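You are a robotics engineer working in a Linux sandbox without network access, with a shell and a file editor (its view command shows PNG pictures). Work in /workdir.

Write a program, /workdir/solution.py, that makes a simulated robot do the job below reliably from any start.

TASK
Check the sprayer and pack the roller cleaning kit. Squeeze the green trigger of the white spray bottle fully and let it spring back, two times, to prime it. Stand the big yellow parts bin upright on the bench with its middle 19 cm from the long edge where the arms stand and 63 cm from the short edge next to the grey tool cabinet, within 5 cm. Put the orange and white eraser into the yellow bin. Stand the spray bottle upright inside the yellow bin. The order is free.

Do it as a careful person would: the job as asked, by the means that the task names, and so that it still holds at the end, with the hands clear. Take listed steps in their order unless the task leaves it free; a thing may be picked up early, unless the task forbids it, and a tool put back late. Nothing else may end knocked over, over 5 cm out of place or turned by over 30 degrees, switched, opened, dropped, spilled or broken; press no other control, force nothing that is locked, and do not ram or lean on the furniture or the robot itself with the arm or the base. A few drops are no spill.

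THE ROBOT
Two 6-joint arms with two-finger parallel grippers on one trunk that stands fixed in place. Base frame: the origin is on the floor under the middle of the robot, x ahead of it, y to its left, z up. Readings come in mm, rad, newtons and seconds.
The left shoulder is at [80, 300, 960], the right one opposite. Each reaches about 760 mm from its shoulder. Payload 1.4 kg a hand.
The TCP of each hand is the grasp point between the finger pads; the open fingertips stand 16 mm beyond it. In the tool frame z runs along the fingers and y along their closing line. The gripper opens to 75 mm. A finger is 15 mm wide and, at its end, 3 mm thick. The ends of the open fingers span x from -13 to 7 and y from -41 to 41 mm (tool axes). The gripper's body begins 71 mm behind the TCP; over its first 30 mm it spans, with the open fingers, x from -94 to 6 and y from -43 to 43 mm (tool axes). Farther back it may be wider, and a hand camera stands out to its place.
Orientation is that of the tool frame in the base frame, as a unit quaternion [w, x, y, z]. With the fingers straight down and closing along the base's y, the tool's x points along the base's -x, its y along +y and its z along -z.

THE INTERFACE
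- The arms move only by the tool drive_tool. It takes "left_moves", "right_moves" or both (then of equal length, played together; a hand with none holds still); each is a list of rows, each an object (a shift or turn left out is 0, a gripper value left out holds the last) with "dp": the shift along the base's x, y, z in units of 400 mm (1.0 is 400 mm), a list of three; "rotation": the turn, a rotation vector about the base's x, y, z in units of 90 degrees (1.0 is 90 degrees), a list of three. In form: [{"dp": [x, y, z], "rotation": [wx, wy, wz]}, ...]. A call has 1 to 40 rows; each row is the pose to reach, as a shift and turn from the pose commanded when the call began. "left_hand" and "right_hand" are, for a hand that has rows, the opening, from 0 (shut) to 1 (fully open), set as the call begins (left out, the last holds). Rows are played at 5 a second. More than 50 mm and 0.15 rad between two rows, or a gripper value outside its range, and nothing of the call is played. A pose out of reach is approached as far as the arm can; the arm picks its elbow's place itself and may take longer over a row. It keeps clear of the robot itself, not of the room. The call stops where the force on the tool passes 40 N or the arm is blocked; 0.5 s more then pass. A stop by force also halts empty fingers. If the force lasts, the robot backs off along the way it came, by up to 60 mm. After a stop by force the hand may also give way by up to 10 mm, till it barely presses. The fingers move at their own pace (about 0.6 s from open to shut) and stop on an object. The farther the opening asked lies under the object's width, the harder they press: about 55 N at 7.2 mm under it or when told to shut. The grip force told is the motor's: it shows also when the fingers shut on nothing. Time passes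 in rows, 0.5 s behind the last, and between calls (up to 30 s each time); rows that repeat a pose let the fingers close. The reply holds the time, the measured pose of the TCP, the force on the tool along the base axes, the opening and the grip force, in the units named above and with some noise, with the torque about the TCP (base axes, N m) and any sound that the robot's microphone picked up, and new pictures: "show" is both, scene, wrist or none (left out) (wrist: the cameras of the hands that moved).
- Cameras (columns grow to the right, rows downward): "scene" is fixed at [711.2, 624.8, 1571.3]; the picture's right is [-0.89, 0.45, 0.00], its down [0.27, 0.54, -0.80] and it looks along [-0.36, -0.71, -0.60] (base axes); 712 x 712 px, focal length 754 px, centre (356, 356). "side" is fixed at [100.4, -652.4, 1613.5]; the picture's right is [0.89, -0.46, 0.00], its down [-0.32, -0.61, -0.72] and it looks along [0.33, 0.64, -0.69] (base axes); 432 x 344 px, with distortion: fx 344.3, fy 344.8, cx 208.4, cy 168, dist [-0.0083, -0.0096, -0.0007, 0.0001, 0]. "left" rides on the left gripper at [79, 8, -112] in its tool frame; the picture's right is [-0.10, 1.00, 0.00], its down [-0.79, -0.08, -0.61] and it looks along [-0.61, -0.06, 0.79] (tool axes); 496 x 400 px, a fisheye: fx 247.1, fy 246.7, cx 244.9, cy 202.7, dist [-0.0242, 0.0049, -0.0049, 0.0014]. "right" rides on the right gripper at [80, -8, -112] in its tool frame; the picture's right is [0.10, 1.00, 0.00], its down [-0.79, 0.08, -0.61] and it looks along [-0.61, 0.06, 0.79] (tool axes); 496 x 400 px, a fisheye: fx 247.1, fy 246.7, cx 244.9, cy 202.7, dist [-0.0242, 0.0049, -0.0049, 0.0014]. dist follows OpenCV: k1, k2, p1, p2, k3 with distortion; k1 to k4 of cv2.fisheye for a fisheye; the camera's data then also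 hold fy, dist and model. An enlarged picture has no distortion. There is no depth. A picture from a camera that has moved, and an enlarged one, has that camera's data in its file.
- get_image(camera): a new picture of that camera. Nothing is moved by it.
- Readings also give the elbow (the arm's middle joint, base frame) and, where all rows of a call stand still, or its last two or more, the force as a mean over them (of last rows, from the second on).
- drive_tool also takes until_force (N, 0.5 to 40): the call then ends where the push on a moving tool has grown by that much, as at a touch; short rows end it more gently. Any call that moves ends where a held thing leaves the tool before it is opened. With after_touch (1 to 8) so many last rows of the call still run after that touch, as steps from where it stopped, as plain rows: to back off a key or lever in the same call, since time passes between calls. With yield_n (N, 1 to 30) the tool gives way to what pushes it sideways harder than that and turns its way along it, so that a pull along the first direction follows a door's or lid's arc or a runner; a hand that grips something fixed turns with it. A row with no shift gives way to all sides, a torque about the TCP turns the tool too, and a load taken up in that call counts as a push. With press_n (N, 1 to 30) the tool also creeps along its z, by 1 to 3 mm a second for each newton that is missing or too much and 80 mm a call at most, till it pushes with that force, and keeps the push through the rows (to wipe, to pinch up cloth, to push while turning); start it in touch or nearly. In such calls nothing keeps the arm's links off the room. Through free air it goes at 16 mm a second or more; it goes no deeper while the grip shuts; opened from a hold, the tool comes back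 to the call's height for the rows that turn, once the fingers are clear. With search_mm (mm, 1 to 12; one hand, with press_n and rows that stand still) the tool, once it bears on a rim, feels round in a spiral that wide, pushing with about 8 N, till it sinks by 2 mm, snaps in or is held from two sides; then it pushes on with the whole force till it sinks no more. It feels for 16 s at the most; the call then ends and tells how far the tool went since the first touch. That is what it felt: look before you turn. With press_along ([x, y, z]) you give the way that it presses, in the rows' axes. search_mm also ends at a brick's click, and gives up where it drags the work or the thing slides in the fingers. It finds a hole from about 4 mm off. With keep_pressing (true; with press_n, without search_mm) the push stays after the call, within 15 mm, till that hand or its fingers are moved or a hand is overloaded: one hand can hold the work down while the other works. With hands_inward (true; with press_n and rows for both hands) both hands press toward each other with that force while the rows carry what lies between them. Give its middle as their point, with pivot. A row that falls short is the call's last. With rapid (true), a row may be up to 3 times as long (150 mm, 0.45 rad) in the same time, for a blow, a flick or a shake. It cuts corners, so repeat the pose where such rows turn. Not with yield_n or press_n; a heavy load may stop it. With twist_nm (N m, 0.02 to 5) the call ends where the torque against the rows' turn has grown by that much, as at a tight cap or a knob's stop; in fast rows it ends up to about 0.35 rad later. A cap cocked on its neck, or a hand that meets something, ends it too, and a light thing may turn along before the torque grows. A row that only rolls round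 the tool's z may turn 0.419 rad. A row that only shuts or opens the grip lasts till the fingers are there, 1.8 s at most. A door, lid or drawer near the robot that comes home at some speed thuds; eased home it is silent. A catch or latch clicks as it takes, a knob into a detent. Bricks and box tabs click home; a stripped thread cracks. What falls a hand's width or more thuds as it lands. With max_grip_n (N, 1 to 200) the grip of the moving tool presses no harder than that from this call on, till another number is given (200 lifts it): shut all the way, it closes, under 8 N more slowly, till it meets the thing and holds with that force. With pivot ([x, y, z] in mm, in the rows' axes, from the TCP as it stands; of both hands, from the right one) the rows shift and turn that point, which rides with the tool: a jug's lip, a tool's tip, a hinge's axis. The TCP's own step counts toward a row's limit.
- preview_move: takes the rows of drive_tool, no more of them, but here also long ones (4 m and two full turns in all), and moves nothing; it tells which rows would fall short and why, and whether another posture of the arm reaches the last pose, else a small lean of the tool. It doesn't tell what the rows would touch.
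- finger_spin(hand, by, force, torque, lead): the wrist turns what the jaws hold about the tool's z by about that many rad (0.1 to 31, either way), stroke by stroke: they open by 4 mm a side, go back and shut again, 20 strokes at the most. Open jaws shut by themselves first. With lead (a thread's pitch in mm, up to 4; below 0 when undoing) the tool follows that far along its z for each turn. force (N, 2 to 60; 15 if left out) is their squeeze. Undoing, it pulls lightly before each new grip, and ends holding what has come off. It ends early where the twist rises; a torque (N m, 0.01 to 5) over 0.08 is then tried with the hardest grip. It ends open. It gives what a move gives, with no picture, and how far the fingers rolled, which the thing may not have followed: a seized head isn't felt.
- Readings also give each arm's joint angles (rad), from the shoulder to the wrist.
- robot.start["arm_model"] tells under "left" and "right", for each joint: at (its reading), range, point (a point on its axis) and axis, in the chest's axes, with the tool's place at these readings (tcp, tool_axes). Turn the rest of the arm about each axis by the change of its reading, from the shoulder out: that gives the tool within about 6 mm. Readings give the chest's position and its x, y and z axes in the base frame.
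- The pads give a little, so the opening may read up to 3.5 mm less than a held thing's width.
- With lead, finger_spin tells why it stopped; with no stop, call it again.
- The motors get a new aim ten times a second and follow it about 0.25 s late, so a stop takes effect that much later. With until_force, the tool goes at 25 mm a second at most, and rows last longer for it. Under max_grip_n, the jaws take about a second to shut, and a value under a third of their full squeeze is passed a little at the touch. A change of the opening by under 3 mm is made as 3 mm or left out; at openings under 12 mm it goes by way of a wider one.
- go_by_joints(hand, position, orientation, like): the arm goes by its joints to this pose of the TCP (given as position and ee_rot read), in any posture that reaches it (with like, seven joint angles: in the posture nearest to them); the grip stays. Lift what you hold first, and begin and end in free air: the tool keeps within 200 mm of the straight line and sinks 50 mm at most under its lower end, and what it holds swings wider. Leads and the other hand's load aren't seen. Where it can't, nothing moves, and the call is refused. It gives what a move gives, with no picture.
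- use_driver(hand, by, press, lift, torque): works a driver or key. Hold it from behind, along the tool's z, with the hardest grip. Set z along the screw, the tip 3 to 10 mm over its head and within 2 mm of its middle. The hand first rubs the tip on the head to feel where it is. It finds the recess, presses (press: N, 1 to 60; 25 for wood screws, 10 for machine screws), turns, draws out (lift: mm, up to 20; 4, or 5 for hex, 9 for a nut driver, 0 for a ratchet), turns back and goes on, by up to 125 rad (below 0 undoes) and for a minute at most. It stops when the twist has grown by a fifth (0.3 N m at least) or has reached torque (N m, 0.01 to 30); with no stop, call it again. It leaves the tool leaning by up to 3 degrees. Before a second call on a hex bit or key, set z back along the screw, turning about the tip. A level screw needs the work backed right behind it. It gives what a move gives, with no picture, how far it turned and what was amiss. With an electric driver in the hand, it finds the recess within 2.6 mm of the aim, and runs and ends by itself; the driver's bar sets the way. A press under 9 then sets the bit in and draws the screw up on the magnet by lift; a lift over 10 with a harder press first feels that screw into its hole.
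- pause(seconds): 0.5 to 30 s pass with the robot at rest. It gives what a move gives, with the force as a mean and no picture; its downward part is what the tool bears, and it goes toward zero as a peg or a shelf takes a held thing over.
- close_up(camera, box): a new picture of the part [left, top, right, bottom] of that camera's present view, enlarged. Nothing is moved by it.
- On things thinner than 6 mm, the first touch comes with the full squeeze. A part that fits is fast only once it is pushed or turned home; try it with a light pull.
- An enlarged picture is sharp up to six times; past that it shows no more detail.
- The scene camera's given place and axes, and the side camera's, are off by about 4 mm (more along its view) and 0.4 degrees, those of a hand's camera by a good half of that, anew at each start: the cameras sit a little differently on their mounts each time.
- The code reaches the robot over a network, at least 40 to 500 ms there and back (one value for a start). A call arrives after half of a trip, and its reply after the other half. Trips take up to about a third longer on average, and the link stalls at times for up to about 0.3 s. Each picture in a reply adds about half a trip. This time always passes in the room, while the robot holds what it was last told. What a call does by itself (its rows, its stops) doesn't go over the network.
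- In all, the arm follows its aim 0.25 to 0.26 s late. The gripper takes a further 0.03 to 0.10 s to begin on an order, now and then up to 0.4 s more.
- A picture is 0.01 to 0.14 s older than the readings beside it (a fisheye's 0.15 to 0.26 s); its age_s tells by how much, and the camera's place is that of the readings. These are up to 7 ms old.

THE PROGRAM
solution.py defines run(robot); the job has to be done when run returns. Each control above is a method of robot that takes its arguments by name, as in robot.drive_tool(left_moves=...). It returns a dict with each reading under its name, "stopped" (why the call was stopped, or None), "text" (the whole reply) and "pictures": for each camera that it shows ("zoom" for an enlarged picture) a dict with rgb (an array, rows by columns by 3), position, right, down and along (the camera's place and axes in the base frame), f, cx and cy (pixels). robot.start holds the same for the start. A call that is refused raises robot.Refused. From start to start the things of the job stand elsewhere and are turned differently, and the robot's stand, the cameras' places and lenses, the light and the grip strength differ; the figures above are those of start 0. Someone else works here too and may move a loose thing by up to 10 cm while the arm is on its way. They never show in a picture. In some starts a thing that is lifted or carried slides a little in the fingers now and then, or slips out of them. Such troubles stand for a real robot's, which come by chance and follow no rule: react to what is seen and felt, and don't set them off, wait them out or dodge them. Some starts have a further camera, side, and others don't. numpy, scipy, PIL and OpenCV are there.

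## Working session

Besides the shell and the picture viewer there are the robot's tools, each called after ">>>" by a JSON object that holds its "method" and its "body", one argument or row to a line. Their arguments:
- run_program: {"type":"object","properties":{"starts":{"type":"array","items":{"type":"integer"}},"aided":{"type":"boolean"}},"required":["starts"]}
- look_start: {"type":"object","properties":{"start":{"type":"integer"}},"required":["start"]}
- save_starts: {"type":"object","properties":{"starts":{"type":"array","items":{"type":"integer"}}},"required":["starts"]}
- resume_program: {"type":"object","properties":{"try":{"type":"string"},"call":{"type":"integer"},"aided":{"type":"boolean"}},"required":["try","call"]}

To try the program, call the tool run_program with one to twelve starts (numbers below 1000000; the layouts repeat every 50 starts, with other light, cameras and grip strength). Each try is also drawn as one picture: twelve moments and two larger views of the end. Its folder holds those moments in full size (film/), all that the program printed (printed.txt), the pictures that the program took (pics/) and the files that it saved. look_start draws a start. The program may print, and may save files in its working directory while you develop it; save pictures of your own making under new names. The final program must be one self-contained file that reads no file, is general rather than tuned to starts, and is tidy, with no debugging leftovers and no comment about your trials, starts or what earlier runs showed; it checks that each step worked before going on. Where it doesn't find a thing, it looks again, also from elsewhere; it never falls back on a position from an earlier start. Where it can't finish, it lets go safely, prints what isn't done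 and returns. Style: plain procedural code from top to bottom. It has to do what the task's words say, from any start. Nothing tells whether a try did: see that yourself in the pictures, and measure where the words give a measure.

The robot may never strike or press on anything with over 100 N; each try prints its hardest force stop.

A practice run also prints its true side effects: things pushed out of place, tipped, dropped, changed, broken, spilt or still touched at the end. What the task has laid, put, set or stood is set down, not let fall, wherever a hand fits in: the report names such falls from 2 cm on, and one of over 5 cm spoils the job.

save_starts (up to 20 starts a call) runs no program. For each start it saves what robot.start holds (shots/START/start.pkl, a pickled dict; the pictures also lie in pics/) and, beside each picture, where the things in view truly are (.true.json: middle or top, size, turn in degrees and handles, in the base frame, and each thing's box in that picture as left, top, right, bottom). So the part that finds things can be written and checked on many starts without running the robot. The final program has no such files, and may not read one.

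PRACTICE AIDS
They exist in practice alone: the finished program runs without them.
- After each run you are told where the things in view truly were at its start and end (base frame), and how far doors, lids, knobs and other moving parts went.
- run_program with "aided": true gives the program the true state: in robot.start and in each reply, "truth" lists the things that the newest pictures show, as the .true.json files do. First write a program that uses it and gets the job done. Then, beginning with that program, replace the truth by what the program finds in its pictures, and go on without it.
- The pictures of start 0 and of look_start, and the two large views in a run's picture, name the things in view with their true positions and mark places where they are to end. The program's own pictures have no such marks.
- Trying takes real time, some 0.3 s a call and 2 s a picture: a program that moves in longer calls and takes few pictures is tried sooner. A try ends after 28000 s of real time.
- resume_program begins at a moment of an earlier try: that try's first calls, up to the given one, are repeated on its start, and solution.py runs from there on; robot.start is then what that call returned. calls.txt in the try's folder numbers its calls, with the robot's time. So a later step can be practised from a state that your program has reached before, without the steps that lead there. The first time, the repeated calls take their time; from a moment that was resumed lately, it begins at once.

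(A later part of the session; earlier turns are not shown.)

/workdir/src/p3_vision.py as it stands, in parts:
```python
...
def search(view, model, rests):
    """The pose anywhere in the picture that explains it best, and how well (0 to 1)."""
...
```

```bash
cd /workdir; cat geo_out.txt | tail -20; grep -n "TROUBLE" runs/022_start25/dbg.txt | head; awk '/free spot/{f=1} f{print}' runs/022_start25/dbg.txt | head -50 | cut -c1-220
```

```text
13 (610, 300) b(573,-121,-91) s(644,466,33) e(506,438,175) ['Not done: stand the bin at its place, put the eraser into th', 'Trouble: the bin could not be stood at its place.']
27 (610, 300) b(611,-201,93) s(618,353,-89) e(543,398,162) ['Not done: stand the bin at its place, put the eraser into th', 'Trouble: no way was found to move the bin.', 'Trouble: the bin could not be stood at its place.']
41 (610, 300) b(575,-231,-87) s(609,268,-25) e(538,444,-107) ['Not done: stand the bin at its place, put the eraser into th', 'Trouble: no way was found to move the bin.']
55 (610, 300) b(582,-226,89) s(631,420,-157) e(500,426,-102) ['Not done: stand the bin at its place, put the eraser into th', 'Trouble: the bin could not be stood at its place.']
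miss max by stand {(460, 100): 13, (460, 150): 15, (460, 200): 12, (460, 250): 18, (510, 100): 16, (510, 150): 14, (510, 200): 13, (510, 250): 10, (560, 150): 24, (560, 200): 12, (560, 250): 10, (560, 300): 11, (610, 250): 22, (610, 300): 325}
bin grips [ 1 36 35  8  1  0  0  0  0  0  0  0  0  0  0  0  0  0  0  0  1  0  0  0  0  0  0  0  0  0  0  0  0  0  0  0  0  0  0  0  0  0  0  0  0  0  0  0  0  0  2] sprayer grips [ 0  0  9 75] eraser grips [ 0 84] 
get_ready. hand-bin n<12: 3/84 med 36: 8@37(560,200) 10@60(510,100) 11@48(510,200)
get_ready. hand-sprayer n<12: 1/84 med 71: 11@42(460,100)
move_bin.carry slack n<12: 1/83 med 110: -3@55(610,300)
move_bin.reach_for hand-bin n<12: 69/83 med 7: 5@4(510,100) 5@15(460,150) 5@65(560,200)
move_bin.take slack n<12: 1/83 med 193: -4@55(610,300)
park_sprayer.take sprayer-eraser n<12: 1/79 med 80: 9@59(460,250)
136:TROUBLE the bin is not where it was seen
237:TROUBLE the left arm was stopped in row 5 (left hand): the held thing left the tool; the commanded pose is now the measured one
263:TROUBLE the sprayer was not found
285:TROUBLE the sprayer was not found
307:TROUBLE the sprayer was not found
329:TROUBLE the sprayer was not found
351:TROUBLE the sprayer was not found
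373:TROUBLE the sprayer was not found
395:TROUBLE the sprayer was not found
417:TROUBLE the sprayer was not found
free spot (-30, -4) 20
easiest sprayer 18.706767479403478 (array([  6.,  -0., 206.]), array([-1.,  0.,  0.]))
easiest sprayer 18.706767479403478 (array([  6.,  -0., 206.]), array([-1.,  0.,  0.]))
    t262 l [ 484.  408. 1063.] err [ 3.3 -2.4 -3.1] [ 0.3  0.8 -0.9] lead [-3.  2.  3.] F [ 3. -0. -0.] op 31.8  
    t264 l [ 483.  409. 1063.]  lead [-2.  2.  3.] F [ 2. -1. -1.] op 68.1  
  #61 left sprayer [535.  497.1 888.1] y-117 lean [-7.1  3.6] s 0.92 T [549, 487] y65.0 t0 z860.0
  home_in 15 off [-31.4  -6.3   6. ] [-0.8 -0.2 -8.5]
    t266 l [ 493.  410. 1086.] err [ 1.2 -1.5 -8.2] [ 0.3  1.4 -0.3] lead [-1.  2.  8.] F [ 0. -2. -2.] op 68.1  
  #62 left sprayer [536.5 499.4 889.5] y-116 lean [-8.   3.9] s 0.91 T [549, 487] y65.0 t0 z860.0
  home_in 15 off [-9.6 -1.3  3.5] [-1.2 -0.5 -2.3]
  home_in 4 off [-10.1  -0.1  58.5] [-1.2 -0.5 -2.3]
    t268 l [ 518.  461. 1099.] err [-1.2 -1.6  3.2] [ 0.  -0.4 -0. ] lead [ 1.  2. -3.] F [-4. -0. -1.] op 68.1  
  #63 left sprayer [533.9 498.5 888. ] y-116 lean [-7.7  3.3] s 0.93 T [549, 487] y65.0 t0 z860.0
  home_in 4 off [4.3 2.9 0.1] [ 0.8 -0.2  0.9]
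    t269 l [ 517.  462. 1096.] err [ 1.7 -0.3  1.8] [-0.3 -0.3  0.2] lead [-1.  2. -5.] F [-0. -1.  2.] op 68.1  
  #64 left sprayer [533.8 498.5 888.1] y-116 lean [-7.8  3.1] s 0.92 T [549, 487] y65.0 t0 z860.0
  home_in 4 off [ 1.4  2.1 -0.5] [ 0.3 -0.4  0.4]
    t271 l [ 529.  491. 1096.] err [-2.4 -1.9  1.9] [-0.1 -0.4  0.2] lead [ 2.  2. -2.] F [-4. -1. -1.] op 68.1  
    t272 l [ 531.  492. 1095.] err [-0.5 -1.4  1.1] [ 0.  -0.3 -0.3] lead [ 3.  3. -3.] F [-4. -1. -1.] op 68.1  
  #65 SEAT s 0.88 [-1.  -1.3 -0.7] [-0.8  1.3  0.1] grip [-1.  0.] T [549, 487] y65.0 t0 z860.0
    t274 l [ 531.  492. 1095.]  lead [ 3.  3. -3.] F [-4. -2. -0.] op 32.6  
    t277 l [ 532.  492. 1100.] err [ 0.8 -0.6  5.2] [ 0.1 -0.8 -0.4] lead [-1.  0. 57.] F [ 0.  0. -4.] op 32.6  
    t279 l [ 536.  492. 1122.] err [  5.3   0.  -11. ] [-0.1  0.6 -0.7] lead [-9. -1. 74.] F [  2.   0. -10.] op 32.6  
    t280 l [ 532.  491. 1132.] err [ 1.3 -0.9 -0.4] [-0.1  0.1 -0.7] lead [-11.  -0.  73.] F [  2.  -0. -10.] op 32.6  
  #66 SEAT s 0.91 [ 3.9 -0.1 -4.1] [-1.9 -3.8  0. ] grip [-1.  0.] T [550, 486] y64.0 t1 z892.0
OUT OF REACH []
    t282 l [ 499.  443. 1197.] err [159.9 326.9  64. ] [ -9.2 -10.   74.3] lead [0. 0. 0.] F [-1. -0.  0.] op 0.0 stopped in row 5 (left hand): the held thing left the tool; the commanded pose is now the measured one 
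TROUBLE the left arm was stopped in row 5 (left hand): the held thing left the tool; the commanded pose is now the measured one
    t283 l [ 499.  443. 1197.] err [0. 0. 0.] [0. 0. 0.] lead [0. 0. 0.] F [ 1. -0.  0.] op 0.0  
    t285 l [ 499.  443. 1197.]  lead [ 0.  0. -0.] F [-0. -0. -1.] op 67.7  
    t287 l [ 449.  371. 1183.] err [ 2.8 -0.4  0.2] [ 0.1  0.5 -0.1] lead [-3.  0. -0.] F [ 4. -1.  2.] op 67.7  
    t292 l [ 282.  215. 1068.] err [ 2.3 -0.3 -2.2] [-0.1  0.5  0.4] lead [-2.  0.  2.] F [ 1.  0. -1.] op 67.7  
  #67 right bin [527.  -25.9 858.8] y158 lean [ 0.7 -0.9] s 0.96 T [524, -20] y-112.0 t0 z860.0
  #69 scene sprayer [527.9 374.5 860. ] y156 lean [0. 0.] s 0.37 T [332, 404] y-131.0 t91 z855.0
  #71 side sprayer [497.9 534.1 860. ] y-37 lean [-0.  0.] s 0.47 T [332, 404] y-131.0 t91 z855.0
    t297 l [ 286.  238. 1102.] err [-1.3 -1.8  2.3] [-0.3  0.3 -0.4] lead [ 1.  2. -2.] F [-1. -1.  2.] op 67.7  
  #72 left sprayer none T [332, 404] y-131.0 t91 z855.0
    t300 l [ 280.  216. 1071.] err [0.4 0.3 1.1] [-0.3 -0.3  0.3] lead [-0. -0. -1.] F [-2.  1. -3.] op 67.7  
    t302 r [ 289. -239. 1101.] err [2.1 0.2 0.9] [ 0.3 -0.2 -0.1] lead [-2. -0. -1.] F [-0.  0.  2.] op 40.0  
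  #73 right sprayer none T [332, 404] y-131.0 t91 z855.0
    t304 r [ 285. -226. 1068.] err [ 2.3 -0.4 -1.6] [ 0.1 -0.5 -0.3] lead [-2.  0.  2.] F [-2. -0. -3.] op 40.0  
    t307 l [ 228.  134. 1102.] err [1.3 0.5 2.2] [-0.1  0.5  0.6] lead [-1. -0. -2.] F [ 1. -2.  2.] op 67.7  
  #74 left sprayer none T [332, 404] y-131.0 t91 z855.0
    t309 l [ 279.  214. 1071.] err [-0.2 -1.8  0.6] [-0.5 -0.3 -0.9] lead [ 0.  2. -1.] F [-1.  0. -4.] op 67.7  
    t312 r [ 229. -134. 1102.] err [ 2.3 -0.6  1.6] [ 0.3  0.1 -0.3] lead [-2.  1. -2.] F [ 1. -1.  2.] op 40.0  
  #75 right sprayer none T [332, 404] y-131.0 t91 z855.0
    t314 r [ 286. -225. 1068.] err [ 2.6 -0.1 -1.7] [ 0.2 -0.6 -0.1] lead [-3.  0.  2.] F [-2.  1. -3.] op 40.0  
    t317 l [ 281.  377. 1103.] err [ 0.4 -3.9  3.4] [-0.5 -0.1 -1.1] lead [-0.  4. -3.] F [ 0. -1.  2.] op 67.7  
  #76 left sprayer none T [332, 404] y-131.0 t91 z855.0
    t320 l [ 279.  216. 1070.] err [0.  0.6 0.5] [-0.2 -0.3  0.9] lead [-0. -1. -0.] F [-1.  1. -3.] op 67.7  
```

View /workdir/runs/022_start25/film.png

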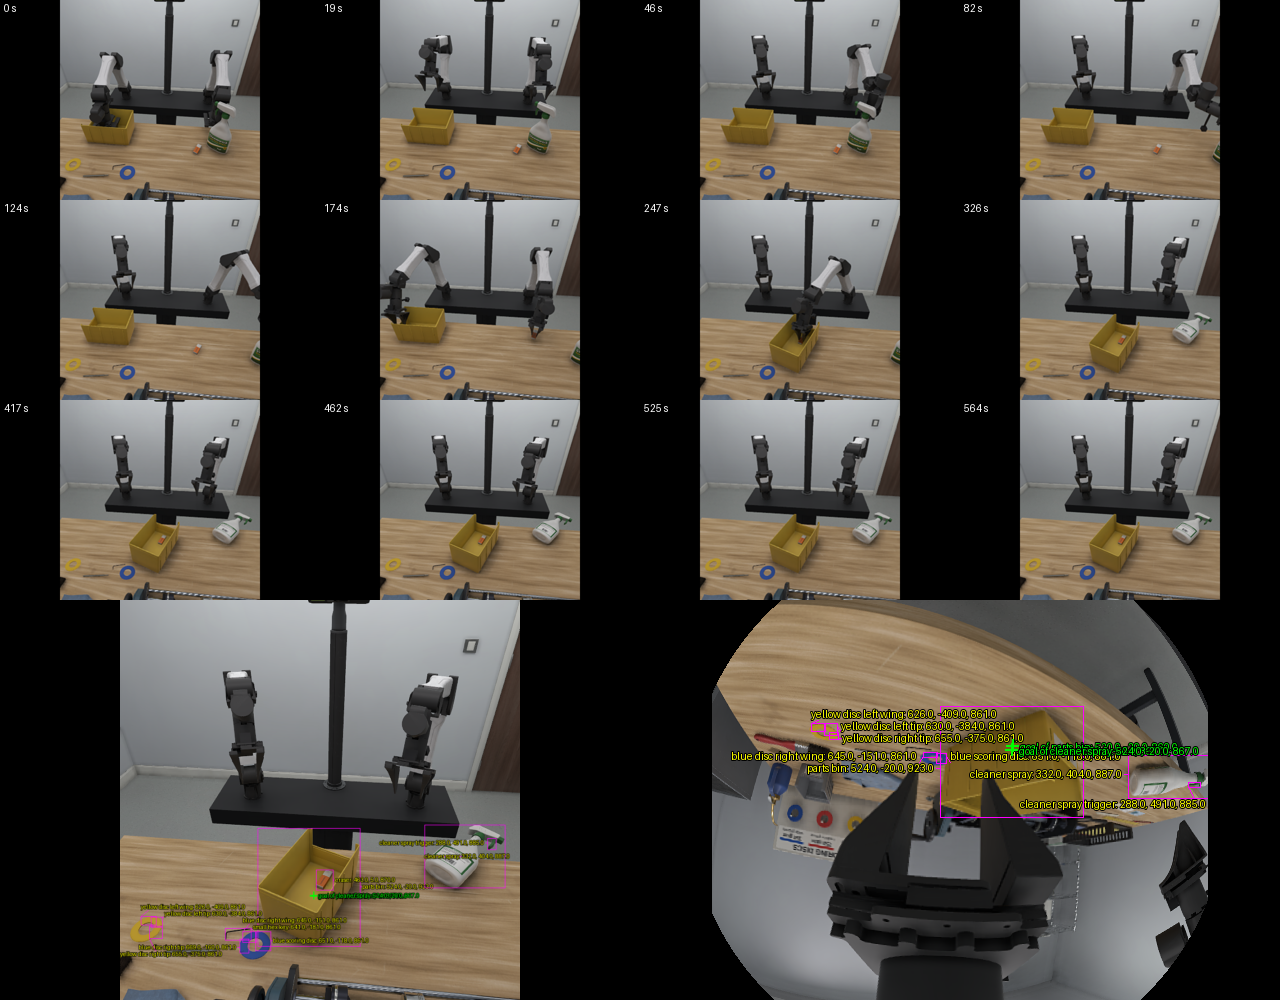

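```bash
cd /workdir && cat > t50.py <<'E'
import glob,re
for f in sorted(glob.glob('runs/*/dbg.txt')):
    L=open(f).read().splitlines()
    for i,l in enumerate(L):
        if l.startswith('TROUBLE') and ('left the tool' in l or 'slipped' in l) and 'drawing' not in l:
            prev=[x for x in L[max(0,i-40):i] if x.startswith('    t')][-3:]
            seat=[x for x in L[max(0,i-40):i] if ' T [' in x][-1:]
            name='sprayer' if seat and ('SEAT' in seat[0] or 'sprayer' in seat[0]) else 'eraser' if seat and 'eraser' in seat[0] else 'bin'
            nxt=[x for x in L[i:i+60] if ' T [' in x and (' '+name+' ') in x][:1]
            print(f.split('/')[1],name,re.search(r'row \d+',l).group(0) if 'row' in l else 'slipped', '| before',re.search(r'T \[.*',seat[0]).group(0) if seat else '', '| hand',' '.join(re.search(r't\d+ . \[[^\]]*\]',p).group(0).replace('.','') for p in prev[-2:]),'| after',re.search(r'T \[.*',nxt[0]).group(0) if nxt else '')
E
python3 t50.py | sed 's/  */ /g' | cut -c1-220
```

```text
010_start1 sprayer row 15 | before T [591, 423] y139.0 t0 z860.0 | hand t237 l [ 590 426 1102] t241 l [ 472 216 1177] | after T [485, 233] y145.0 t0 z860.0
010_start1 sprayer row 7 | before T [485, 233] y145.0 t0 z860.0 | hand t280 l [ 484 237 1069] t282 l [ 485 237 1168] | after T [478, 231] y146.0 t0 z860.0
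011_start11 bin row 8 | before T [520, -198] y-66.0 t0 z860.0 | hand t197 r [ 489 -293 1010] t200 r [ 480 -194 1039] | after T [527, -161] y-89.0 t0 z860.0
011_start11 sprayer row 7 | before T [587, 413] y56.0 t0 z860.0 | hand t310 l [ 578 408 1078] t312 l [ 574 408 1172] | after T [575, 413] y55.0 t0 z860.0
011_start17 bin row 5 | before T [533, -318] y179.0 t0 z860.0 | hand t151 r [ 538 -204 954] t153 r [ 527 -151 970] | after T [540, -283] y-174.0 t0 z860.0
011_start8 sprayer row 20 | before T [586, 415] y140.0 t0 z860.0 | hand t230 l [ 584 417 1116] t235 l [ 468 132 1193] | after T [478, 166] y145.0 t0 z860.0
012_start50 sprayer row 7 | before T [554, 484] y-21.0 t0 z860.0 | hand t215 l [ 545 485 1081] t217 l [ 543 484 1170] | after T [549, 480] y-20.0 t0 z860.0
012_start53 bin row 9 | before T [532, -249] y-89.0 t0 z860.0 | hand t132 r [ 470 -324 998] t135 r [ 483 -180 1022] | after T [532, -170] y-108.0 t0 z860.0
012_start56 bin row 11 | before T [512, -185] y157.0 t0 z860.0 | hand t170 r [ 432 -279 1010] t173 r [ 571 -225 1041] | after T [537, -122] y-164.0 t0 z860.0
012_start59 bin row 7 | before T [530, -320] y-90.0 t0 z860.0 | hand t148 r [ 466 -397 981] t151 r [ 468 -400 1021] | after T [516, -326] y-91.0 t0 z860.0
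012_start59 sprayer row 5 | before T [590, 424] y-118.0 t0 z860.0 | hand t319 l [ 589 421 1097] t320 l [ 581 422 1185] | after T [577, 424] y-121.0 t0 z860.0
013_start68 sprayer row 7 | before T [572, 409] y140.0 t0 z860.0 | hand t220 l [ 572 412 1070] t222 l [ 571 412 1149] | after T [568, 405] y141.0 t0 z860.0
014_start102 sprayer row 24 | before T [588, 409] y49.0 t1 z891.0 | hand t237 l [ 586 407 1107] t243 l [ 462 94 1181] | after T [483, 133] y-36.0 t0 z860.0
022_start212 sprayer row 7 | before T [502, 201] y-56.0 t1 z887.0 | hand t59 l [ 511 197 1094] t62 l [ 533 274 1155] | after T [503, 226] y-52.0 t0 z860.0
022_start212 bin row 10 | before T [573, -70] y-126.0 t0 z860.0 | hand t240 r [ 287 -241 1070] t244 l [ 463 94 1000] | after T [573, -70] y-126.0 t0 z860.0
022_start24 sprayer slipped | before T [506, 570] y158.0 t0 z860.0 | hand t302 l [ 508 576 1133] t304 l [ 509 576 1131] | after T [503, 566] y160.0 t0 z860.0
022_start25 sprayer row 5 | before T [550, 486] y64.0 t1 z892.0 | hand t280 l [ 532 491 1132] t282 l [ 499 443 1197] | after T [332, 404] y-131.0 t91 z855.0
```

```bash
cd /workdir && ls runs/022_start25 runs/022_start25/film | head -40; awk '$0 ~ /^ *1(6[0-9]|7[0-9]|8[0-9])/' runs/022_start25/calls.txt | cut -c1-160 | head -40; head -3 runs/022_start25/calls.txt | cut -c1-200
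```

```text
runs/022_start25:
calls.txt
dbg.txt
film
film.png
log.pkl
moves.pkl
pics
printed.txt
solution.py

runs/022_start25/film:
00_0s.png
01_19s.png
02_46s.png
03_82s.png
04_124s.png
05_174s.png
06_247s.png
07_326s.png
08_417s.png
09_462s.png
10_525s.png
11_564s.png
160 234.3 s get_image
161 238.1 s drive_tool
162 238.2 s get_image
163 240.6 s drive_tool
164 240.6 s get_image
165 243.2 s drive_tool
166 245.2 s drive_tool
167 246.6 s drive_tool
168 246.6 s get_image
169 247.6 s drive_tool
170 249.3 s drive_tool
171 251.9 s drive_tool
172 256.4 s drive_tool
173 256.5 s get_image
174 256.6 s close_up
175 256.9 s get_image
176 262.3 s drive_tool
177 264.1 s drive_tool
178 264.1 s close_up
179 265.8 s drive_tool
180 265.9 s close_up
181 268.0 s drive_tool
182 268.0 s close_up
183 269.1 s drive_tool
184 269.1 s close_up
185 271.0 s drive_tool
186 272.0 s drive_tool
187 272.0 s close_up
188 274.1 s drive_tool
189 276.6 s drive_tool
1 0.2 s get_image
2 0.6 s get_image
3 0.9 s get_image
```

```bash
cd /workdir && sed -n 189,200p runs/022_start25/calls.txt; cp solution.py sol_dbg_keep.py; cat > solution.py <<'E'
def run(robot):
    for k in range(3):
        for cam in ("scene", "side", "left"):
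            r = robot.get_image(camera=cam)
            for t in r.get("truth") or []:
                if t["name"] == "cleaner spray":
                    print(k, cam, r.get("time_s"), t["centre"], t.get("yaw"), t.get("tilt"))
        r = robot.pause(seconds=0.5)
        print(r["left_position"], r["left_opening"], r.get("heard"))
E
```

```text
189 276.6 s drive_tool
190 278.6 s drive_tool
191 280.1 s drive_tool
192 280.2 s close_up
193 282.2 s drive_tool
194 283.2 s drive_tool
195 285.2 s drive_tool
196 287.3 s drive_tool
197 291.5 s drive_tool
198 291.6 s get_image
199 291.7 s get_image
200 292.4 s close_up
```

>>> {"method": "resume_program", "body": {
  "try": "022_start25",
  "call": 193,
  "aided": true
}}

```text
start 25: the program ran to its end; ended at 286 s after 12 calls; force stops 0; side effects: none; picture: runs/023_start25/film.png
truly, at the start (base frame, mm): cleaner spray trigger middle [460.0, 258.0, 1085.0], turned to -0.0 degrees (shut 0.0, open 20.0); parts bin middle [440.0, -283.0, 922.0], turned -1.0 degrees; workbench front strip top [460.0, 200.0, 860.0], turned -90.0 degrees; eraser middle [505.0, 189.0, 866.0], turned 152.0 degrees; cleaner spray middle [480.0, 288.0, 995.0], turned 57.0 degrees; yellow disc left tip middle [630.0, -384.0, 861.0], turned to -0.0 degrees (shut 0.0, open 50.0); yellow disc left wing middle [626.0, -409.0, 861.0], turned to -0.0 degrees (shut 0.0, open 50.0); small hex key middle [641.0, -181.0, 861.0], turned -75.0 degrees; yellow disc right tip middle [655.0, -375.0, 861.0], turned to -0.0 degrees (shut 0.0, open 50.0); yellow scoring disc middle [657.0, -420.0, 861.0], turned 110.0 degrees; yellow disc right wing middle [674.0, -391.0, 861.0], turned to -0.0 degrees (shut 0.0, open 50.0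); blue disc right wing middle [645.0, -151.0, 861.0], turned to -0.0 degrees (shut 0.0, open 50.0); tommy bar middle [695.0, -270.0, 863.0], turned 8.0 degrees; blue disc right tip middle [669.0, -160.0, 861.0], turned to -0.0 degrees (shut 0.0, open 50.0); blue scoring disc middle [651.0, -118.0, 861.0], turned -50.0 degrees; blue disc left tip middle [689.0, -144.0, 861.0], turned to -0.0 degrees (shut 0.0, open 50.0)
truly, at the end (base frame, mm): cleaner spray trigger middle [288.0, 491.0, 885.0], turned to -0.0 degrees (shut 0.0, open 20.0); parts bin middle [524.0, -20.0, 923.0], turned -112.0 degrees; workbench front strip top [460.0, 200.0, 860.0], turned -90.0 degrees; eraser middle [463.0, 5.0, 870.0], turned 159.0 degrees; cleaner spray middle [332.0, 404.0, 887.0], turned -131.0 degrees; light test card middle [635.0, 530.0, 860.0], its own corners [[608.0, 573.0, 860.0], [614.0, 483.0, 860.0], [662.0, 487.0, 860.0], [656.0, 577.0, 860.0]], 100% lying open; medium test card middle [635.0, 640.0, 860.0], its own corners [[616.0, 687.0, 860.0], [606.0, 598.0, 860.0], [654.0, 593.0, 860.0], [664.0, 682.0, 860.0]], 100% lying open; left anvil wheel middle [800.0, 340.0, 912.0], turned to -0.0 degrees (shut 0.0, open 360.0); bone folder middle [724.0, 625.0, 863.0], turned -78.0 degrees; small hex key middle [641.0, -181.0, 861.0], turned -75.0 degrees; blue disc right wing middle [645.0, -151.0, 861.0], turned to -0.0 degrees (shut 0.0, open 50.0); yellow disc left tip middle [630.0, -384.0, 861.0], turned to -0.0 degrees (shut 0.0, open 50.0); blue scoring disc middle [651.0, -118.0, 861.0], turned -50.0 degrees; yellow disc left wing middle [626.0, -409.0, 861.0], turned to -0.0 degrees (shut 0.0, open 50.0); left feed wheel middle [868.0, 334.0, 912.0],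 turned to -0.0 degrees (shut 0.0, open 360.0); left wheel carriage middle [872.0, 341.0, 915.0], slid to 0.0 (shut -30.0, open 22.0)
truly, parts that move: cleaner spray trigger turns from 0 (shut) to 20 (open) degrees: -0 at the start, -0 to 20 on the way, -0 at the end; yellow disc left tip turns from 0 (shut) to 50 (open) degrees: -0 at the start, -0 to -0 on the way, -0 at the end; yellow disc left wing turns from 0 (shut) to 50 (open) degrees: -0 at the start, -0 to -0 on the way, -0 at the end; yellow disc right tip turns from 0 (shut) to 50 (open) degrees: -0 at the start, -0 to -0 on the way, -0 at the end; yellow disc right wing turns from 0 (shut) to 50 (open) degrees: -0 at the start, -0 to -0 on the way, -0 at the end; blue disc right wing turns from 0 (shut) to 50 (open) degrees: -0 at the start, -0 to -0 on the way, -0 at the end; blue disc right tip turns from 0 (shut) to 50 (open) degrees: -0 at the start, -0 to -0 on the way, -0 at the end; blue disc left tip turns from 0 (shut) to 50 (open) degrees: -0 at the start, -0 to -0 on the way, -0 at the end
0 scene None [526.0, 507.0, 999.0] 64.0 14
0 side None [507.0, 479.0, 998.0] 64.0 15
0 left None [496.0, 467.0, 998.0] 64.0 20
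[499.0, 443.1, 1196.8] 0.0 None
1 scene None [334.0, 406.0, 890.0] -132.0 91
1 side None [333.0, 406.0, 888.0] -132.0 91
1 left None [333.0, 407.0, 887.0] -132.0 92
[499.0, 443.1, 1196.9] 0.0 None
2 scene None [332.0, 404.0, 887.0] -131.0 91
2 side None [332.0, 404.0, 887.0] -131.0 91
2 left None [332.0, 404.0, 887.0] -131.0 91
[499.0, 443.0, 1196.9] 0.0 None
```

```bash
cd /workdir && cp sol_dbg_keep.py solution.py; ls runs/023_start25/pics | head -30; cat runs/023_start25/calls.txt | tail -14; python3 - <<'E'
from PIL import Image
import glob
fs=sorted(glob.glob('runs/023_start25/pics/*.png'))
print(fs)
ims=[Image.open(f).convert('RGB').resize((420,360)) for f in fs[-9:-3]]
W=Image.new('RGB',(420*3,720))
for i,m in enumerate(ims): W.paste(m,(420*(i%3),360*(i//3)))
W.save('v/a.png')
E
```

```text
228_scene.json
228_scene.png
229_side.json
229_side.png
230_left.json
230_left.png
232_scene.json
232_scene.png
233_side.json
233_side.png
234_left.json
234_left.png
236_scene.json
236_scene.png
237_side.json
237_side.png
238_left.json
238_left.png
192 280.2 s close_up
193 282.2 s drive_tool
194 282.3 s get_image
195 282.4 s get_image
196 282.5 s get_image
197 283.6 s pause
198 283.6 s get_image
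199 283.7 s get_image
200 283.8 s get_image
201 284.9 s pause
202 284.9 s get_image
203 285.0 s get_image
204 285.1 s get_image
205 286.2 s pause
['runs/023_start25/pics/228_scene.png', 'runs/023_start25/pics/229_side.png', 'runs/023_start25/pics/230_left.png', 'runs/023_start25/pics/232_scene.png', 'runs/023_start25/pics/233_side.png', 'runs/023_start25/pics/234_left.png', 'runs/023_start25/pics/236_scene.png', 'runs/023_start25/pics/237_side.png', 'runs/023_start25/pics/238_left.png']
```

View /workdir/v/a.png

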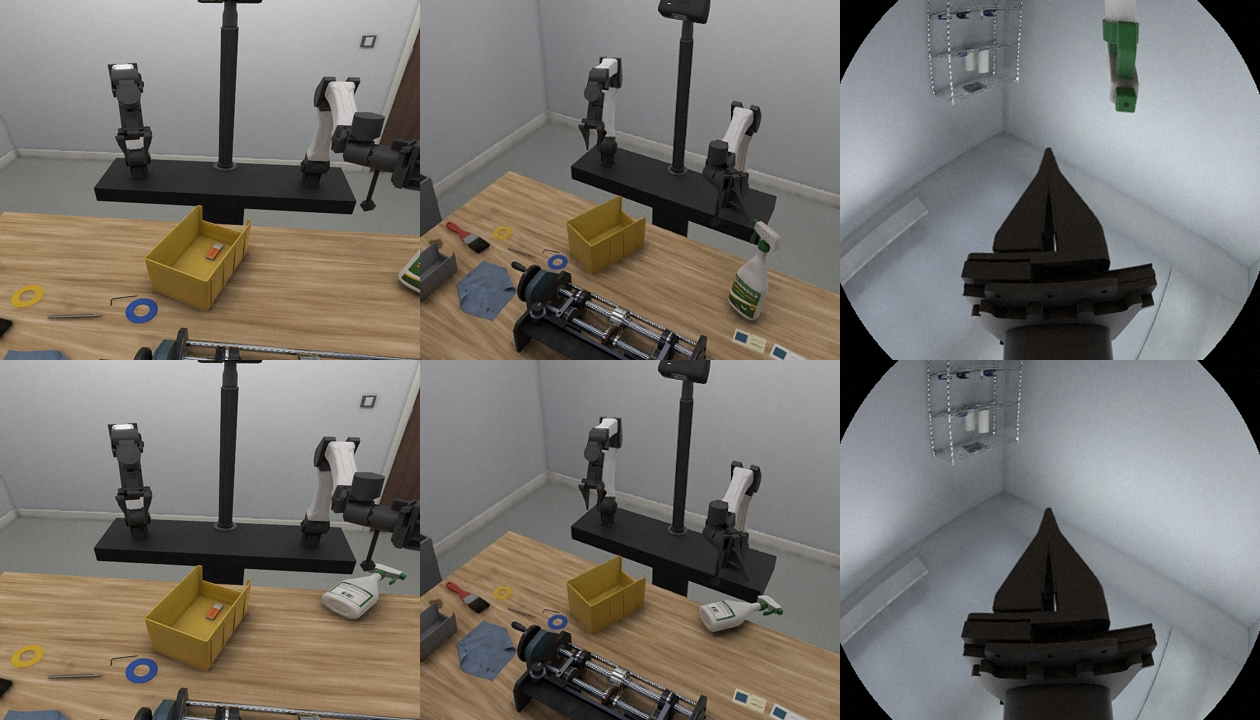

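```bash
cd /workdir && awk '/bin plan/{f=1} f{print}' runs/022_start20/dbg.txt | grep -v "^    t" | head -48 | sed 's/  */ /g' | cut -c1-170; echo ......; grep -n -B14 "fingers did not close" runs/022_start20/dbg.txt | sed 's/  */ /g' | cut -c1-170
```

```text
bin plan [10] [602.2 -79. 860. ] -2.0880066874384604 80.97464509664779
 #31 right bin [ 583.7 -271.9 864.7] y-2 lean [-1.2 -3.4] s 0.97 T [588, -274] y89.0 t0 z860.0
TROUBLE the bin is not where it was seen
 #32 scene bin [ 583.5 -274. 860. ] y-1 lean [-0. 0.] s 0.97 T [588, -274] y89.0 t0 z860.0
bin plan [10] [602.2 -79. 860. ] -1.1646471444424025 80.97464509664776
 #33 right bin [ 586.5 -274.8 866.3] y-3 lean [-1.3 -3. ] s 0.96 T [588, -274] y89.0 t0 z860.0
 home_in 8 off [-3.6 2.7 5.4] [ 0. -0.8 3.7]
 #34 REST [ 0.2 3.3 -2. ] T [603, -73] y173.0 t0 z860.0
 #35 right bin [607.6 -81.5 865.1] y80 lean [ 0.2 -0.5] s 0.97 T [602, -74] y173.0 t0 z860.0
bin plan [17] [ 603.3 -194. 860. ] 80.45277829473866 125.97464509664782
 #36 right bin [603.8 -74.7 864.8] y83 lean [-2.1 -4. ] s 0.97 T [602, -74] y173.0 t0 z860.0
 home_in 8 off [-6.6 3.5 -0.7] [-4.2 -1.6 2. ]
TROUBLE the fingers did not close on the bin
 #37 scene bin [638.1 -58.7 860. ] y96 lean [ 0. -0.] s 0.96 T [642, -59] y-174.0 t0 z860.0
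bin plan [17] [ 603.3 -194. 860. ] 95.8118369291821 125.97464509664782
 #38 right bin [645.9 -62.5 867.5] y95 lean [-1.4 -3.3] s 0.98 T [642, -59] y-174.0 t0 z860.0
 home_in 8 off [-12.3 -6.5 5.3] [-1. -2.1 2.9]
 #39 right bin [645.4 -60.7 866.7] y95 lean [-1.7 -3.5] s 0.97 T [642, -59] y-174.0 t0 z860.0
 home_in 8 off [ 0.2 4.4 -0.6] [-0.7 -0.4 0.9]
 #40 REST [ 1. 1. -0.3] T [603, -190] y-143.0 t1 z860.0
 #41 right bin [ 603.4 -197.7 865.5] y125 lean [-1.6 -1.3] s 0.98 T [602, -192] y-144.0 t0 z860.0
bin plan [19] [602.2 -79. 860. ] 125.19477881786247 170.9746450966478
 #42 right bin [ 599.7 -191. 864.9] y124 lean [-0.7 -2.8] s 0.98 T [602, -192] y-144.0 t0 z860.0
 home_in 8 off [-6.5 8.3 0.7] [-1.5 -2. 0.9]
 #43 right bin [ 599.6 -190.5 865. ] y124 lean [-0.7 -2.7] s 0.98 T [602, -192] y-144.0 t0 z860.0
 home_in 8 off [ 1. 2.5 -3.1] [-0.3 -0.2 0.9]
 #44 REST [ 3.7 2.8 -0.4] T [611, -75] y-97.0 t0 z860.0
 #45 right bin [611.9 -80.5 865.4] y171 lean [-0.5 -2.2] s 0.98 T [611, -75] y-97.0 t0 z860.0
bin plan [11] [651.1 36.4 860. ] 170.69196556643806 167.9746450966478
 #46 right bin [612.4 -73.5 865.9] y172 lean [-1.4 -4.1] s 0.93 T [611, -75] y-97.0 t0 z860.0
 home_in 8 off [-6.7 4.9 -2.9] [-3.3 -0.8 2.5]
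 #47 right bin [612.3 -76.3 868.2] y173 lean [-1.2 -4. ] s 0.95 T [611, -75] y-97.0 t0 z860.0
 home_in 8 off [-3.4 -6.8 -3.2] [-1.5 -0. 0.2]
 #48 right bin [613.6 -75.9 866.6] y172 lean [-1.4 -4.2] s 0.93 T [611, -75] y-97.0 t0 z860.0
 home_in 8 off [2.1 1.7 1.9] [ 0.4 -0.2 0.1]
 #49 REST [1.2 1.9 1.4] T [651, 37] y-101.0 t1 z860.0
 #50 right bin [648.3 38.7 872.7] y167 lean [ 0. -3.8] s 0.95 T [650, 37] y-101.0 t0 z860.0
 #51 right bin [657.1 25. 869.6] y168 lean [-0.7 -2.6] s 0.93 T [650, 37] y-101.0 t0 z860.0
 #52 right bin [656.7 24.6 870. ] y168 lean [-0.7 -2.7] s 0.94 T [650, 37] y-101.0 t0 z860.0
 #53 left bin [649.6 35.7 867.7] y171 lean [-0.7 3.4] s 0.80 T [650, 37] y-101.0 t0 z860.0
 home_in 6 off [-56.4 -7.1 83.4] [-0.6 -1.2 -5. ]
 #54 left bin [649.7 36.5 866.7] y171 lean [-1.1 3.8] s 0.92 T [650, 37] y-101.0 t0 z860.0
 home_in 6 off [3.3 0.5 5. ] [ 0.2 -0.2 -1. ]
 #55 REST [1.5 0.3 4.2] T [589, 50] y-11.0 t1 z865.0
 #56 left bin [656.3 33.8 865.3] y170 lean [-0.3 3. ] s 0.89 T [650, 37] y-101.0 t0 z860.0
 #57 left eraser [581.9 42.8 864. ] y-9 lean [-3. 3.] s 0.90 T [589, 50] y-10.0 t0 z864.0
eraser in bin frame raw [65.8 2.4 0.1] -179.49826723176852
eraser in bin frame [67. 1.4 3.5] -179.49826723176852 T [62.4 -1.1]
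......
117- t193 r [ 506. -205. 1026.] err [-2. 1. 0.8] [-0.6 -0.1 -0.2] lead [ 2. -1. -1.] F [-5. 2. -3.] op 39.7 
118- #35 right bin [607.6 -81.5 865.1] y80 lean [ 0.2 -0.5] s 0.97 T [602, -74] y173.0 t0 z860.0
119- t197 r [ 284. -229. 1071.] err [-0.1 -1.1 1.2] [-0.1 0.4 0.2] lead [ 0. 1. -1.] F [0. 0. 0.] op 39.7 
120-bin plan [17] [ 603.3 -194. 860. ] 80.45277829473866 125.97464509664782
121- t203 r [ 482. -177. 1018.] err [-4.5 -1.2 -1.6] [-0.1 0.4 0.1] lead [5. 1. 2.] F [-3. -2. -3.] op 39.7 
122- t205 r [ 483. -177. 1018.] lead [4. 1. 1.] F [-2. -1. 0.] op 49.9 
123- #36 right bin [603.8 -74.7 864.8] y83 lean [-2.1 -4. ] s 0.97 T [602, -74] y173.0 t0 z860.0
124- home_in 8 off [-6.6 3.5 -0.7] [-4.2 -1.6 2. ]
125- t209 r [ 554. -180. 997.] err [ 4.3 1.2 22.4] [ 1.4 -3.9 -0.4] lead [ -4. -1. -22.] F [-5. -2. 3.] op 49.6 
126- t210 r [ 546. -182. 957.] err [ -3.7 -0.7 -17.4] [-0.8 3. 0.2] lead [-1. -0. -5.] F [-1. -0. -0.] op 49.9 
127- t212 r [ 548. -183. 962.] err [ -1.5 -1. -12.9] [-0.7 2.1 0.2] lead [1. 1. 8.] F [ 4. 1. -1.] op 49.9 
128- t214 r [ 550. -182. 977.] err [ 0.3 -0. 2.7] [ 0.2 -0.3 0.4] lead [1. 1. 5.] F [4. 1. 1.] op 49.9 
129- t216 r [ 550. -182. 978.] lead [0. 1. 5.] F [3. 1. 0.] op 0.0 
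130- t218 r [ 550. -182. 978.] lead [1. 1. 5.] F [2. 1. 0.] op 40.0 
131:TROUBLE the fingers did not close on the bin
```

```bash
cd /workdir && grep -B5 -A4 "TROUBLE the bin is not" runs/022_start25/dbg.txt | sed 's/  */ /g' | cut -c1-170; echo; for s in 20 29 24 25 212 73; do echo == $s; grep -E "^mount|GOAL|short edge" runs/022_start$s/dbg.txt | cut -c1-150| sed 's/  */ /g'; grep -E " (scene|side) (bin|sprayer) " runs/022_start$s/dbg.txt | head -8 | sed 's/  */ /g' | awk '{printf "%s %s s=%s T=%s%s %s| ", $2,$3,$(NF-6),$(NF-4),$(NF-3),$(NF-2)}'; echo; done
```

```text
 t155 l [422. 287. 913.] err [ 1.3 -0.6 -3.5] [-0. 0.3 0.2] lead [-1. 1. 3.] F [ 4. -1. -0.] op 21.1 
bin plan [18] [ 470.7 -255. 860. ] -90.27373111758995 -155.22094060541139
 t159 r [ 411. -393. 991.] err [-2.4 -0.2 -0.8] [-0. 0.7 -0.1] lead [2. 0. 1.] F [-2. 1. -1.] op 75.1 
 t161 r [ 411. -393. 991.] lead [2. 0. 1.] F [-3. 2. -1.] op 50.0 
 #43 right bin [ 435.6 -340.7 857.5] y-91 lean [ 0.1 -0.6] s 0.99 T [434, -337] y0.0 t0 z860.0
TROUBLE the bin is not where it was seen
 t162 l [420. 288. 916.] err [-0.5 -0.1 -0.4] [-0. 0.2 0. ] lead [-1. 1. 4.] F [-0. 0. -1.] op 21.1 
 t164 r [ 286. -225. 1072.] err [2.6 0.5 2. ] [ 0.7 -0.2 0.2] lead [-3. -1. -2.] F [ 2. -0. 1.] op 50.0 
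 #44 scene bin [ 444.4 -333.8 859.9] y-90 lean [-0. -0.] s 0.97 T [434, -337] y0.0 t0 z860.0
bin plan [18] [ 470.7 -255. 860. ] -89.7768786537273 -155.22094060541136

== 20
mount [-2.8 1.8 7.1]
short edge: bin score 0.9689199689199689 [ 22.2 -10.5 7.5] (array([ 634.3, -604.6, 860. ]), array([1., 0., 0.]), np.int64(54))
short edge [ 575.7 -605.1 860. ] GOAL [651.1 36.4 860. ]
scene bin s=0.97 T=[576,-207] y88.0| side bin s=0.93 T=[576,-207] y88.0| scene sprayer s=0.92 T=[588,281] y0.0| side sprayer s=0.88 T=[588,281] y0.0| scene bin s=0.97 T=[576,-207] y88.0| scene sprayer s=0.92 T=[588,281] y0.0| scene bin s=0.97 T=[576,-207] y88.0| scene bin s=0.97 T=[588,-274] y89.0| 
== 29
mount [0. 0.9 3.2]
short edge: bin score 0.9784454604833442 [ 3.3 -18.4 2.5] (array([ 417.3, -691.8, 860. ]), array([1., 0., 0.]), np.int64(32))
short edge [ 504.3 -691.8 860. ] GOAL [520.9 -58.2 860. ]
scene bin s=0.76 T=[495,-259] y179.0| side bin s=0.96 T=[495,-259] y179.0| scene sprayer s=0.89 T=[437,270] y-35.0| side sprayer s=0.88 T=[437,270] y-35.0| scene bin s=0.93 T=[495,-259] y179.0| scene sprayer s=0.89 T=[437,270] y-35.0| scene bin s=0.94 T=[495,-259] y179.0| scene sprayer s=0.90 T=[553,-84] y-41.0| 
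== 24
mount [ 3.5 -0.6 -1.9]
short edge: bin score 0.9809394145677331 [ 27.6 -16.1 9. ] (array([ 446.5, -709.7, 860. ]), array([ 1., -0., 0.]), np.int64(38))
short edge [ 488.1 -710.3 860. ] GOAL [518.8 -75.2 860. ]
scene bin s=0.99 T=[504,-279] y90.0| side bin s=0.96 T=[504,-279] y90.0| scene sprayer s=0.94 T=[426,245] y172.0| side sprayer s=0.92 T=[426,245] y172.0| scene bin s=0.99 T=[504,-279] y90.0| scene sprayer s=0.93 T=[426,245] y172.0| scene bin s=0.99 T=[504,-279] y90.0| scene sprayer s=0.91 T=[503,566] y160.0| 
== 25
mount [-3.8 -1.7 0.9]
short edge: bin score 0.9712731373979965 [-8.7 -1.7 -0.6] (array([ 432.7, -658.3, 860. ]), array([ 1., -0., 0.]), np.int64(37))
short edge [ 442.2 -658.5 860. ] GOAL [520.7 -25. 860. ]
scene bin s=0.72 T=[440,-283] y-1.0| side bin s=0.75 T=[440,-283] y-1.0| scene sprayer s=0.91 T=[480,288] y57.0| side sprayer s=0.91 T=[480,288] y57.0| scene bin s=0.96 T=[440,-283] y-1.0| scene sprayer s=0.92 T=[480,288] y58.0| scene bin s=0.96 T=[440,-283] y-1.0| scene bin s=0.97 T=[434,-337] y0.0| 
== 212
mount [2.2 0.1 3.1]
short edge: bin score 0.9763133920437291 [-5.9 14.7 -0.8] (array([ 460. , -702.7, 860. ]), array([ 1., -0., 0.]), np.int64(30))
short edge [ 531.2 -703.7 860. ] GOAL [569.6 -70.4 860. ]
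scene bin s=0.95 T=[535,-384] y-90.0| side bin s=0.92 T=[535,-384] y-90.0| scene sprayer s=0.86 T=[501,200] y-56.0| side sprayer s=0.88 T=[501,200] y-56.0| scene bin s=0.95 T=[535,-384] y-90.0| scene sprayer s=0.87 T=[501,200] y-56.0| scene bin s=0.95 T=[535,-384] y-90.0| scene bin s=0.95 T=[535,-384] y-90.0| 
== 73
mount [ 3. -0.3 3.4]
short edge: bin score 0.9708302169035153 [ -1.2 -9. -10.9] (array([ 468.3, -707.5, 860. ]), array([1., 0., 0.]), np.int64(34))
short edge [ 489. -707.4 860. ] GOAL [563.8 -73.3 860. ]
scene bin s=0.97 T=[493,-283] y88.0| side bin s=0.69 T=[493,-283] y88.0| scene sprayer s=0.94 T=[604,265] y150.0| side sprayer s=0.91 T=[604,265] y150.0| scene bin s=0.96 T=[493,-283] y88.0| scene sprayer s=0.94 T=[604,265] y150.0| scene bin s=0.97 T=[493,-283] y88.0| scene sprayer s=0.89 T=[570,-119] y144.0| 
```

```bash
cd /workdir && cp -r src src_v6 && cat ed.py t10.py dev.py | head -90; python3 - <<'E'
import pickle,numpy as np
s=pickle.load(open('shots/0/start.pkl','rb'))
print(np.degrees(np.array(s['arm_model']['left']['range'])).round())
E
```

```text
def sub(f,a,b):
    f='/workdir/src/'+f; s=open(f).read(); assert s.count(a)==1,(f,a,s.count(a)); open(f,'w').write(s.replace(a,b))
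def cut(f,a,b,new):
    f='/workdir/src/'+f; s=open(f).read(); assert s.count(a)==1,(f,a,s.count(a)); i=s.index(a); j=len(s) if b is None else s.index(b,i+1); open(f,'w').write(s[:i]+new+s[j:])
from dev import *
import time
def mkcell(s):
    start=pickle.load(open(f'shots/{s}/start.pkl','rb')); T=shot_truth(s)
    class R: pass
    R.start=start; hands=('left','right')
    cell={"robot":R,"now":start,"arms":{h:read_arm(start,h) for h in hands},"mounts":{h:np.zeros(3) for h in hands},'gains':{c:white_balance(p['rgb']) for c,p in start['pictures'].items()}}
    k=[n for n in T if 'strip' in n][0]; sx,sy=(T[k].get('centre') or T[k]['top'])[:2]
    cell['goal']=packing_place(cell,np.array([sx+60,sy-220,860.])); cell['true']=np.array([sx+60,sy-220]); cell['edge']=sx-130; cell['bench']=make_pose([sx-130,0,860])
    cell['places']={'bin':true_pose(T,'parts bin'),'sprayer':true_pose(T,'cleaner spray'),'eraser':true_pose(T,'eraser')}
    return cell
if __name__=='__main__':
  import dev
  for s in range(20):
    cell=mkcell(s); b=find_long_edge([view_of(cell,c,p) for c,p in cell['robot'].start['pictures'].items()]); t=time.time()
    out='%2d edge %4.1f %4.1f'%(s,b[0,3]-cell['edge'],heading(b[:3,0]))
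    out+=' spr %.0f work %.0f'%(easiest(cell,'sprayer',END_GRIPS+SIDE_GRIPS,SPRAYER_STOPS)[1],working_room(cell,cell['places']['sprayer']))
    cell['places'].pop('sprayer')
    g,r=easiest(cell,'eraser',ERASER_GRIPS,ERASER_STOPS); out+=' eraser %.0f #%d'%(r,[i for i,x in enumerate(ERASER_GRIPS) if x is g][0])
    for k in range(4):
        if bin_is_placed(cell): break
        msg=[]; dev.note=lambda *a: msg.append(a)
        g,way=plan_bin_move(cell); cell['places']['bin']=way[-1]
        out+=' | %.0f g%d %.0f>%.0f'%(msg[-1][-1],[i for i,x in enumerate(WALL_GRIPS) if x is g][0],heading(way[0][:3,0]),heading(way[-1][:3,0]))
    print(out,'pack %.0f'%packing_room(cell,way[-1]),'lay',[round(ease(cell['arms']['left'],[way[-1]@p],[(BIN,way[-1])])) for p in (BIN_APPROACH,ERASER_GATE,ERASER_LAY)],'nearer %.0f'%np.linalg.norm(cell['goal'][:2,3]-cell['true']),'%.1fs'%(time.time()-t))
import pickle,cv2,numpy as np,glob,json,os
for f in sorted(glob.glob('/workdir/src/p[0-9]*.py')): exec(compile(open(f).read(),f,'exec'))
def true_pose(T,name,z=860):
    t=T[name]; c=np.array([*t['centre'][:2],z])
    if name=='cleaner spray':
        y=t['yaw']+180; return make_pose(c-3*direction(y),turn(UP*y))
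    return make_pose(c,turn(UP*(t['yaw']-(90 if name=='parts bin' else 0))))
def toolpose(r,h):
    q=r[h+'_ee_rot']; return make_pose(r[h+'_position'],Rotation.from_quat([q[1],q[2],q[3],q[0]]).as_matrix())
def draw(view,model,pose,k=1,crop=True,txt='',size=360):
    im=view['rgb'][:,:,::-1].copy()
    pts,pix,nrm=outline(view,model,pose)
    if crop:
        m=apply(pose,model['middle']); c=project(view,m); h=1.3*model['radius']/pixel_size(view,m)
        k=size/(2*h); A=np.array([[k,0,size/2-k*c[0]],[0,k,size/2-k*c[1]]]); im=cv2.warpAffine(im,A,(size,size),flags=cv2.INTER_CUBIC); pix=pix*k+A[:,2]
    for p in pix: cv2.circle(im,tuple(int(round(x*8)) for x in p),6,(255,0,255),-1,cv2.LINE_AA,3)
    cv2.putText(im,txt,(3,14),0,0.5,(0,255,255),1)
    return im
def grid(ims,out,cols):
    h=max(i.shape[0] for i in ims); w=max(i.shape[1] for i in ims)
    M=np.zeros(((len(ims)+cols-1)//cols*h,cols*w,3),np.uint8)
    for k,i in enumerate(ims): M[k//cols*h:k//cols*h+i.shape[0],k%cols*w:k%cols*w+i.shape[1]]=i
    cv2.imwrite(out,M)
def shot_truth(s):
    T={}
    for f in glob.glob(f'/workdir/shots/{s}/pics/*.true.json'):
        for t in json.load(open(f))['things']: T[t['name']]=t
    return T
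np.set_printoptions(precision=1,suppress=True,linewidth=200)
def note(*a): pass
_inbin=note_keep=note_seat=note_move=note_picture=note_fit=note_look=note_rest=note
def logview(l):
    h=l['name']
    if h in('left','right'):
        tool=toolpose(l['r'],h); v=make_view(l['pic'],l.get('gains',np.ones(3,np.float32)),tool,l['r'][h+'_opening']); v['position']+=tool[:3,:3]@l['mounts'][h]
        return v
    return make_view(l['pic'],l.get('gains',np.ones(3,np.float32)))
def bottle_truth(T):
    b,t=T['cleaner spray'],T['cleaner spray trigger']
    y=unit(np.array(t['axis'],float)); d=np.array(t['pivot'])-b['centre']; d-=y*(d@y)
    a=unit(d); c=np.cross(y,a)
    for s in (1,-1):
        ang=np.arctan2(33,113); z=a*np.cos(ang)+s*c*np.sin(ang); x=a*np.sin(ang)-s*c*np.cos(ang)
        if s==1 or z[2]>best[2,2]: best=np.array([x,np.cross(z,x),z]).T
    return make_pose(np.array(b['centre'])-best@[3,0,135],best)
[[-148.  173.]
 [ -88.  118.]
 [   0.    0.]
 [   2.  175.]
 [ -88.   88.]
 [   2.  178.]
 [-118.  118.]]
```

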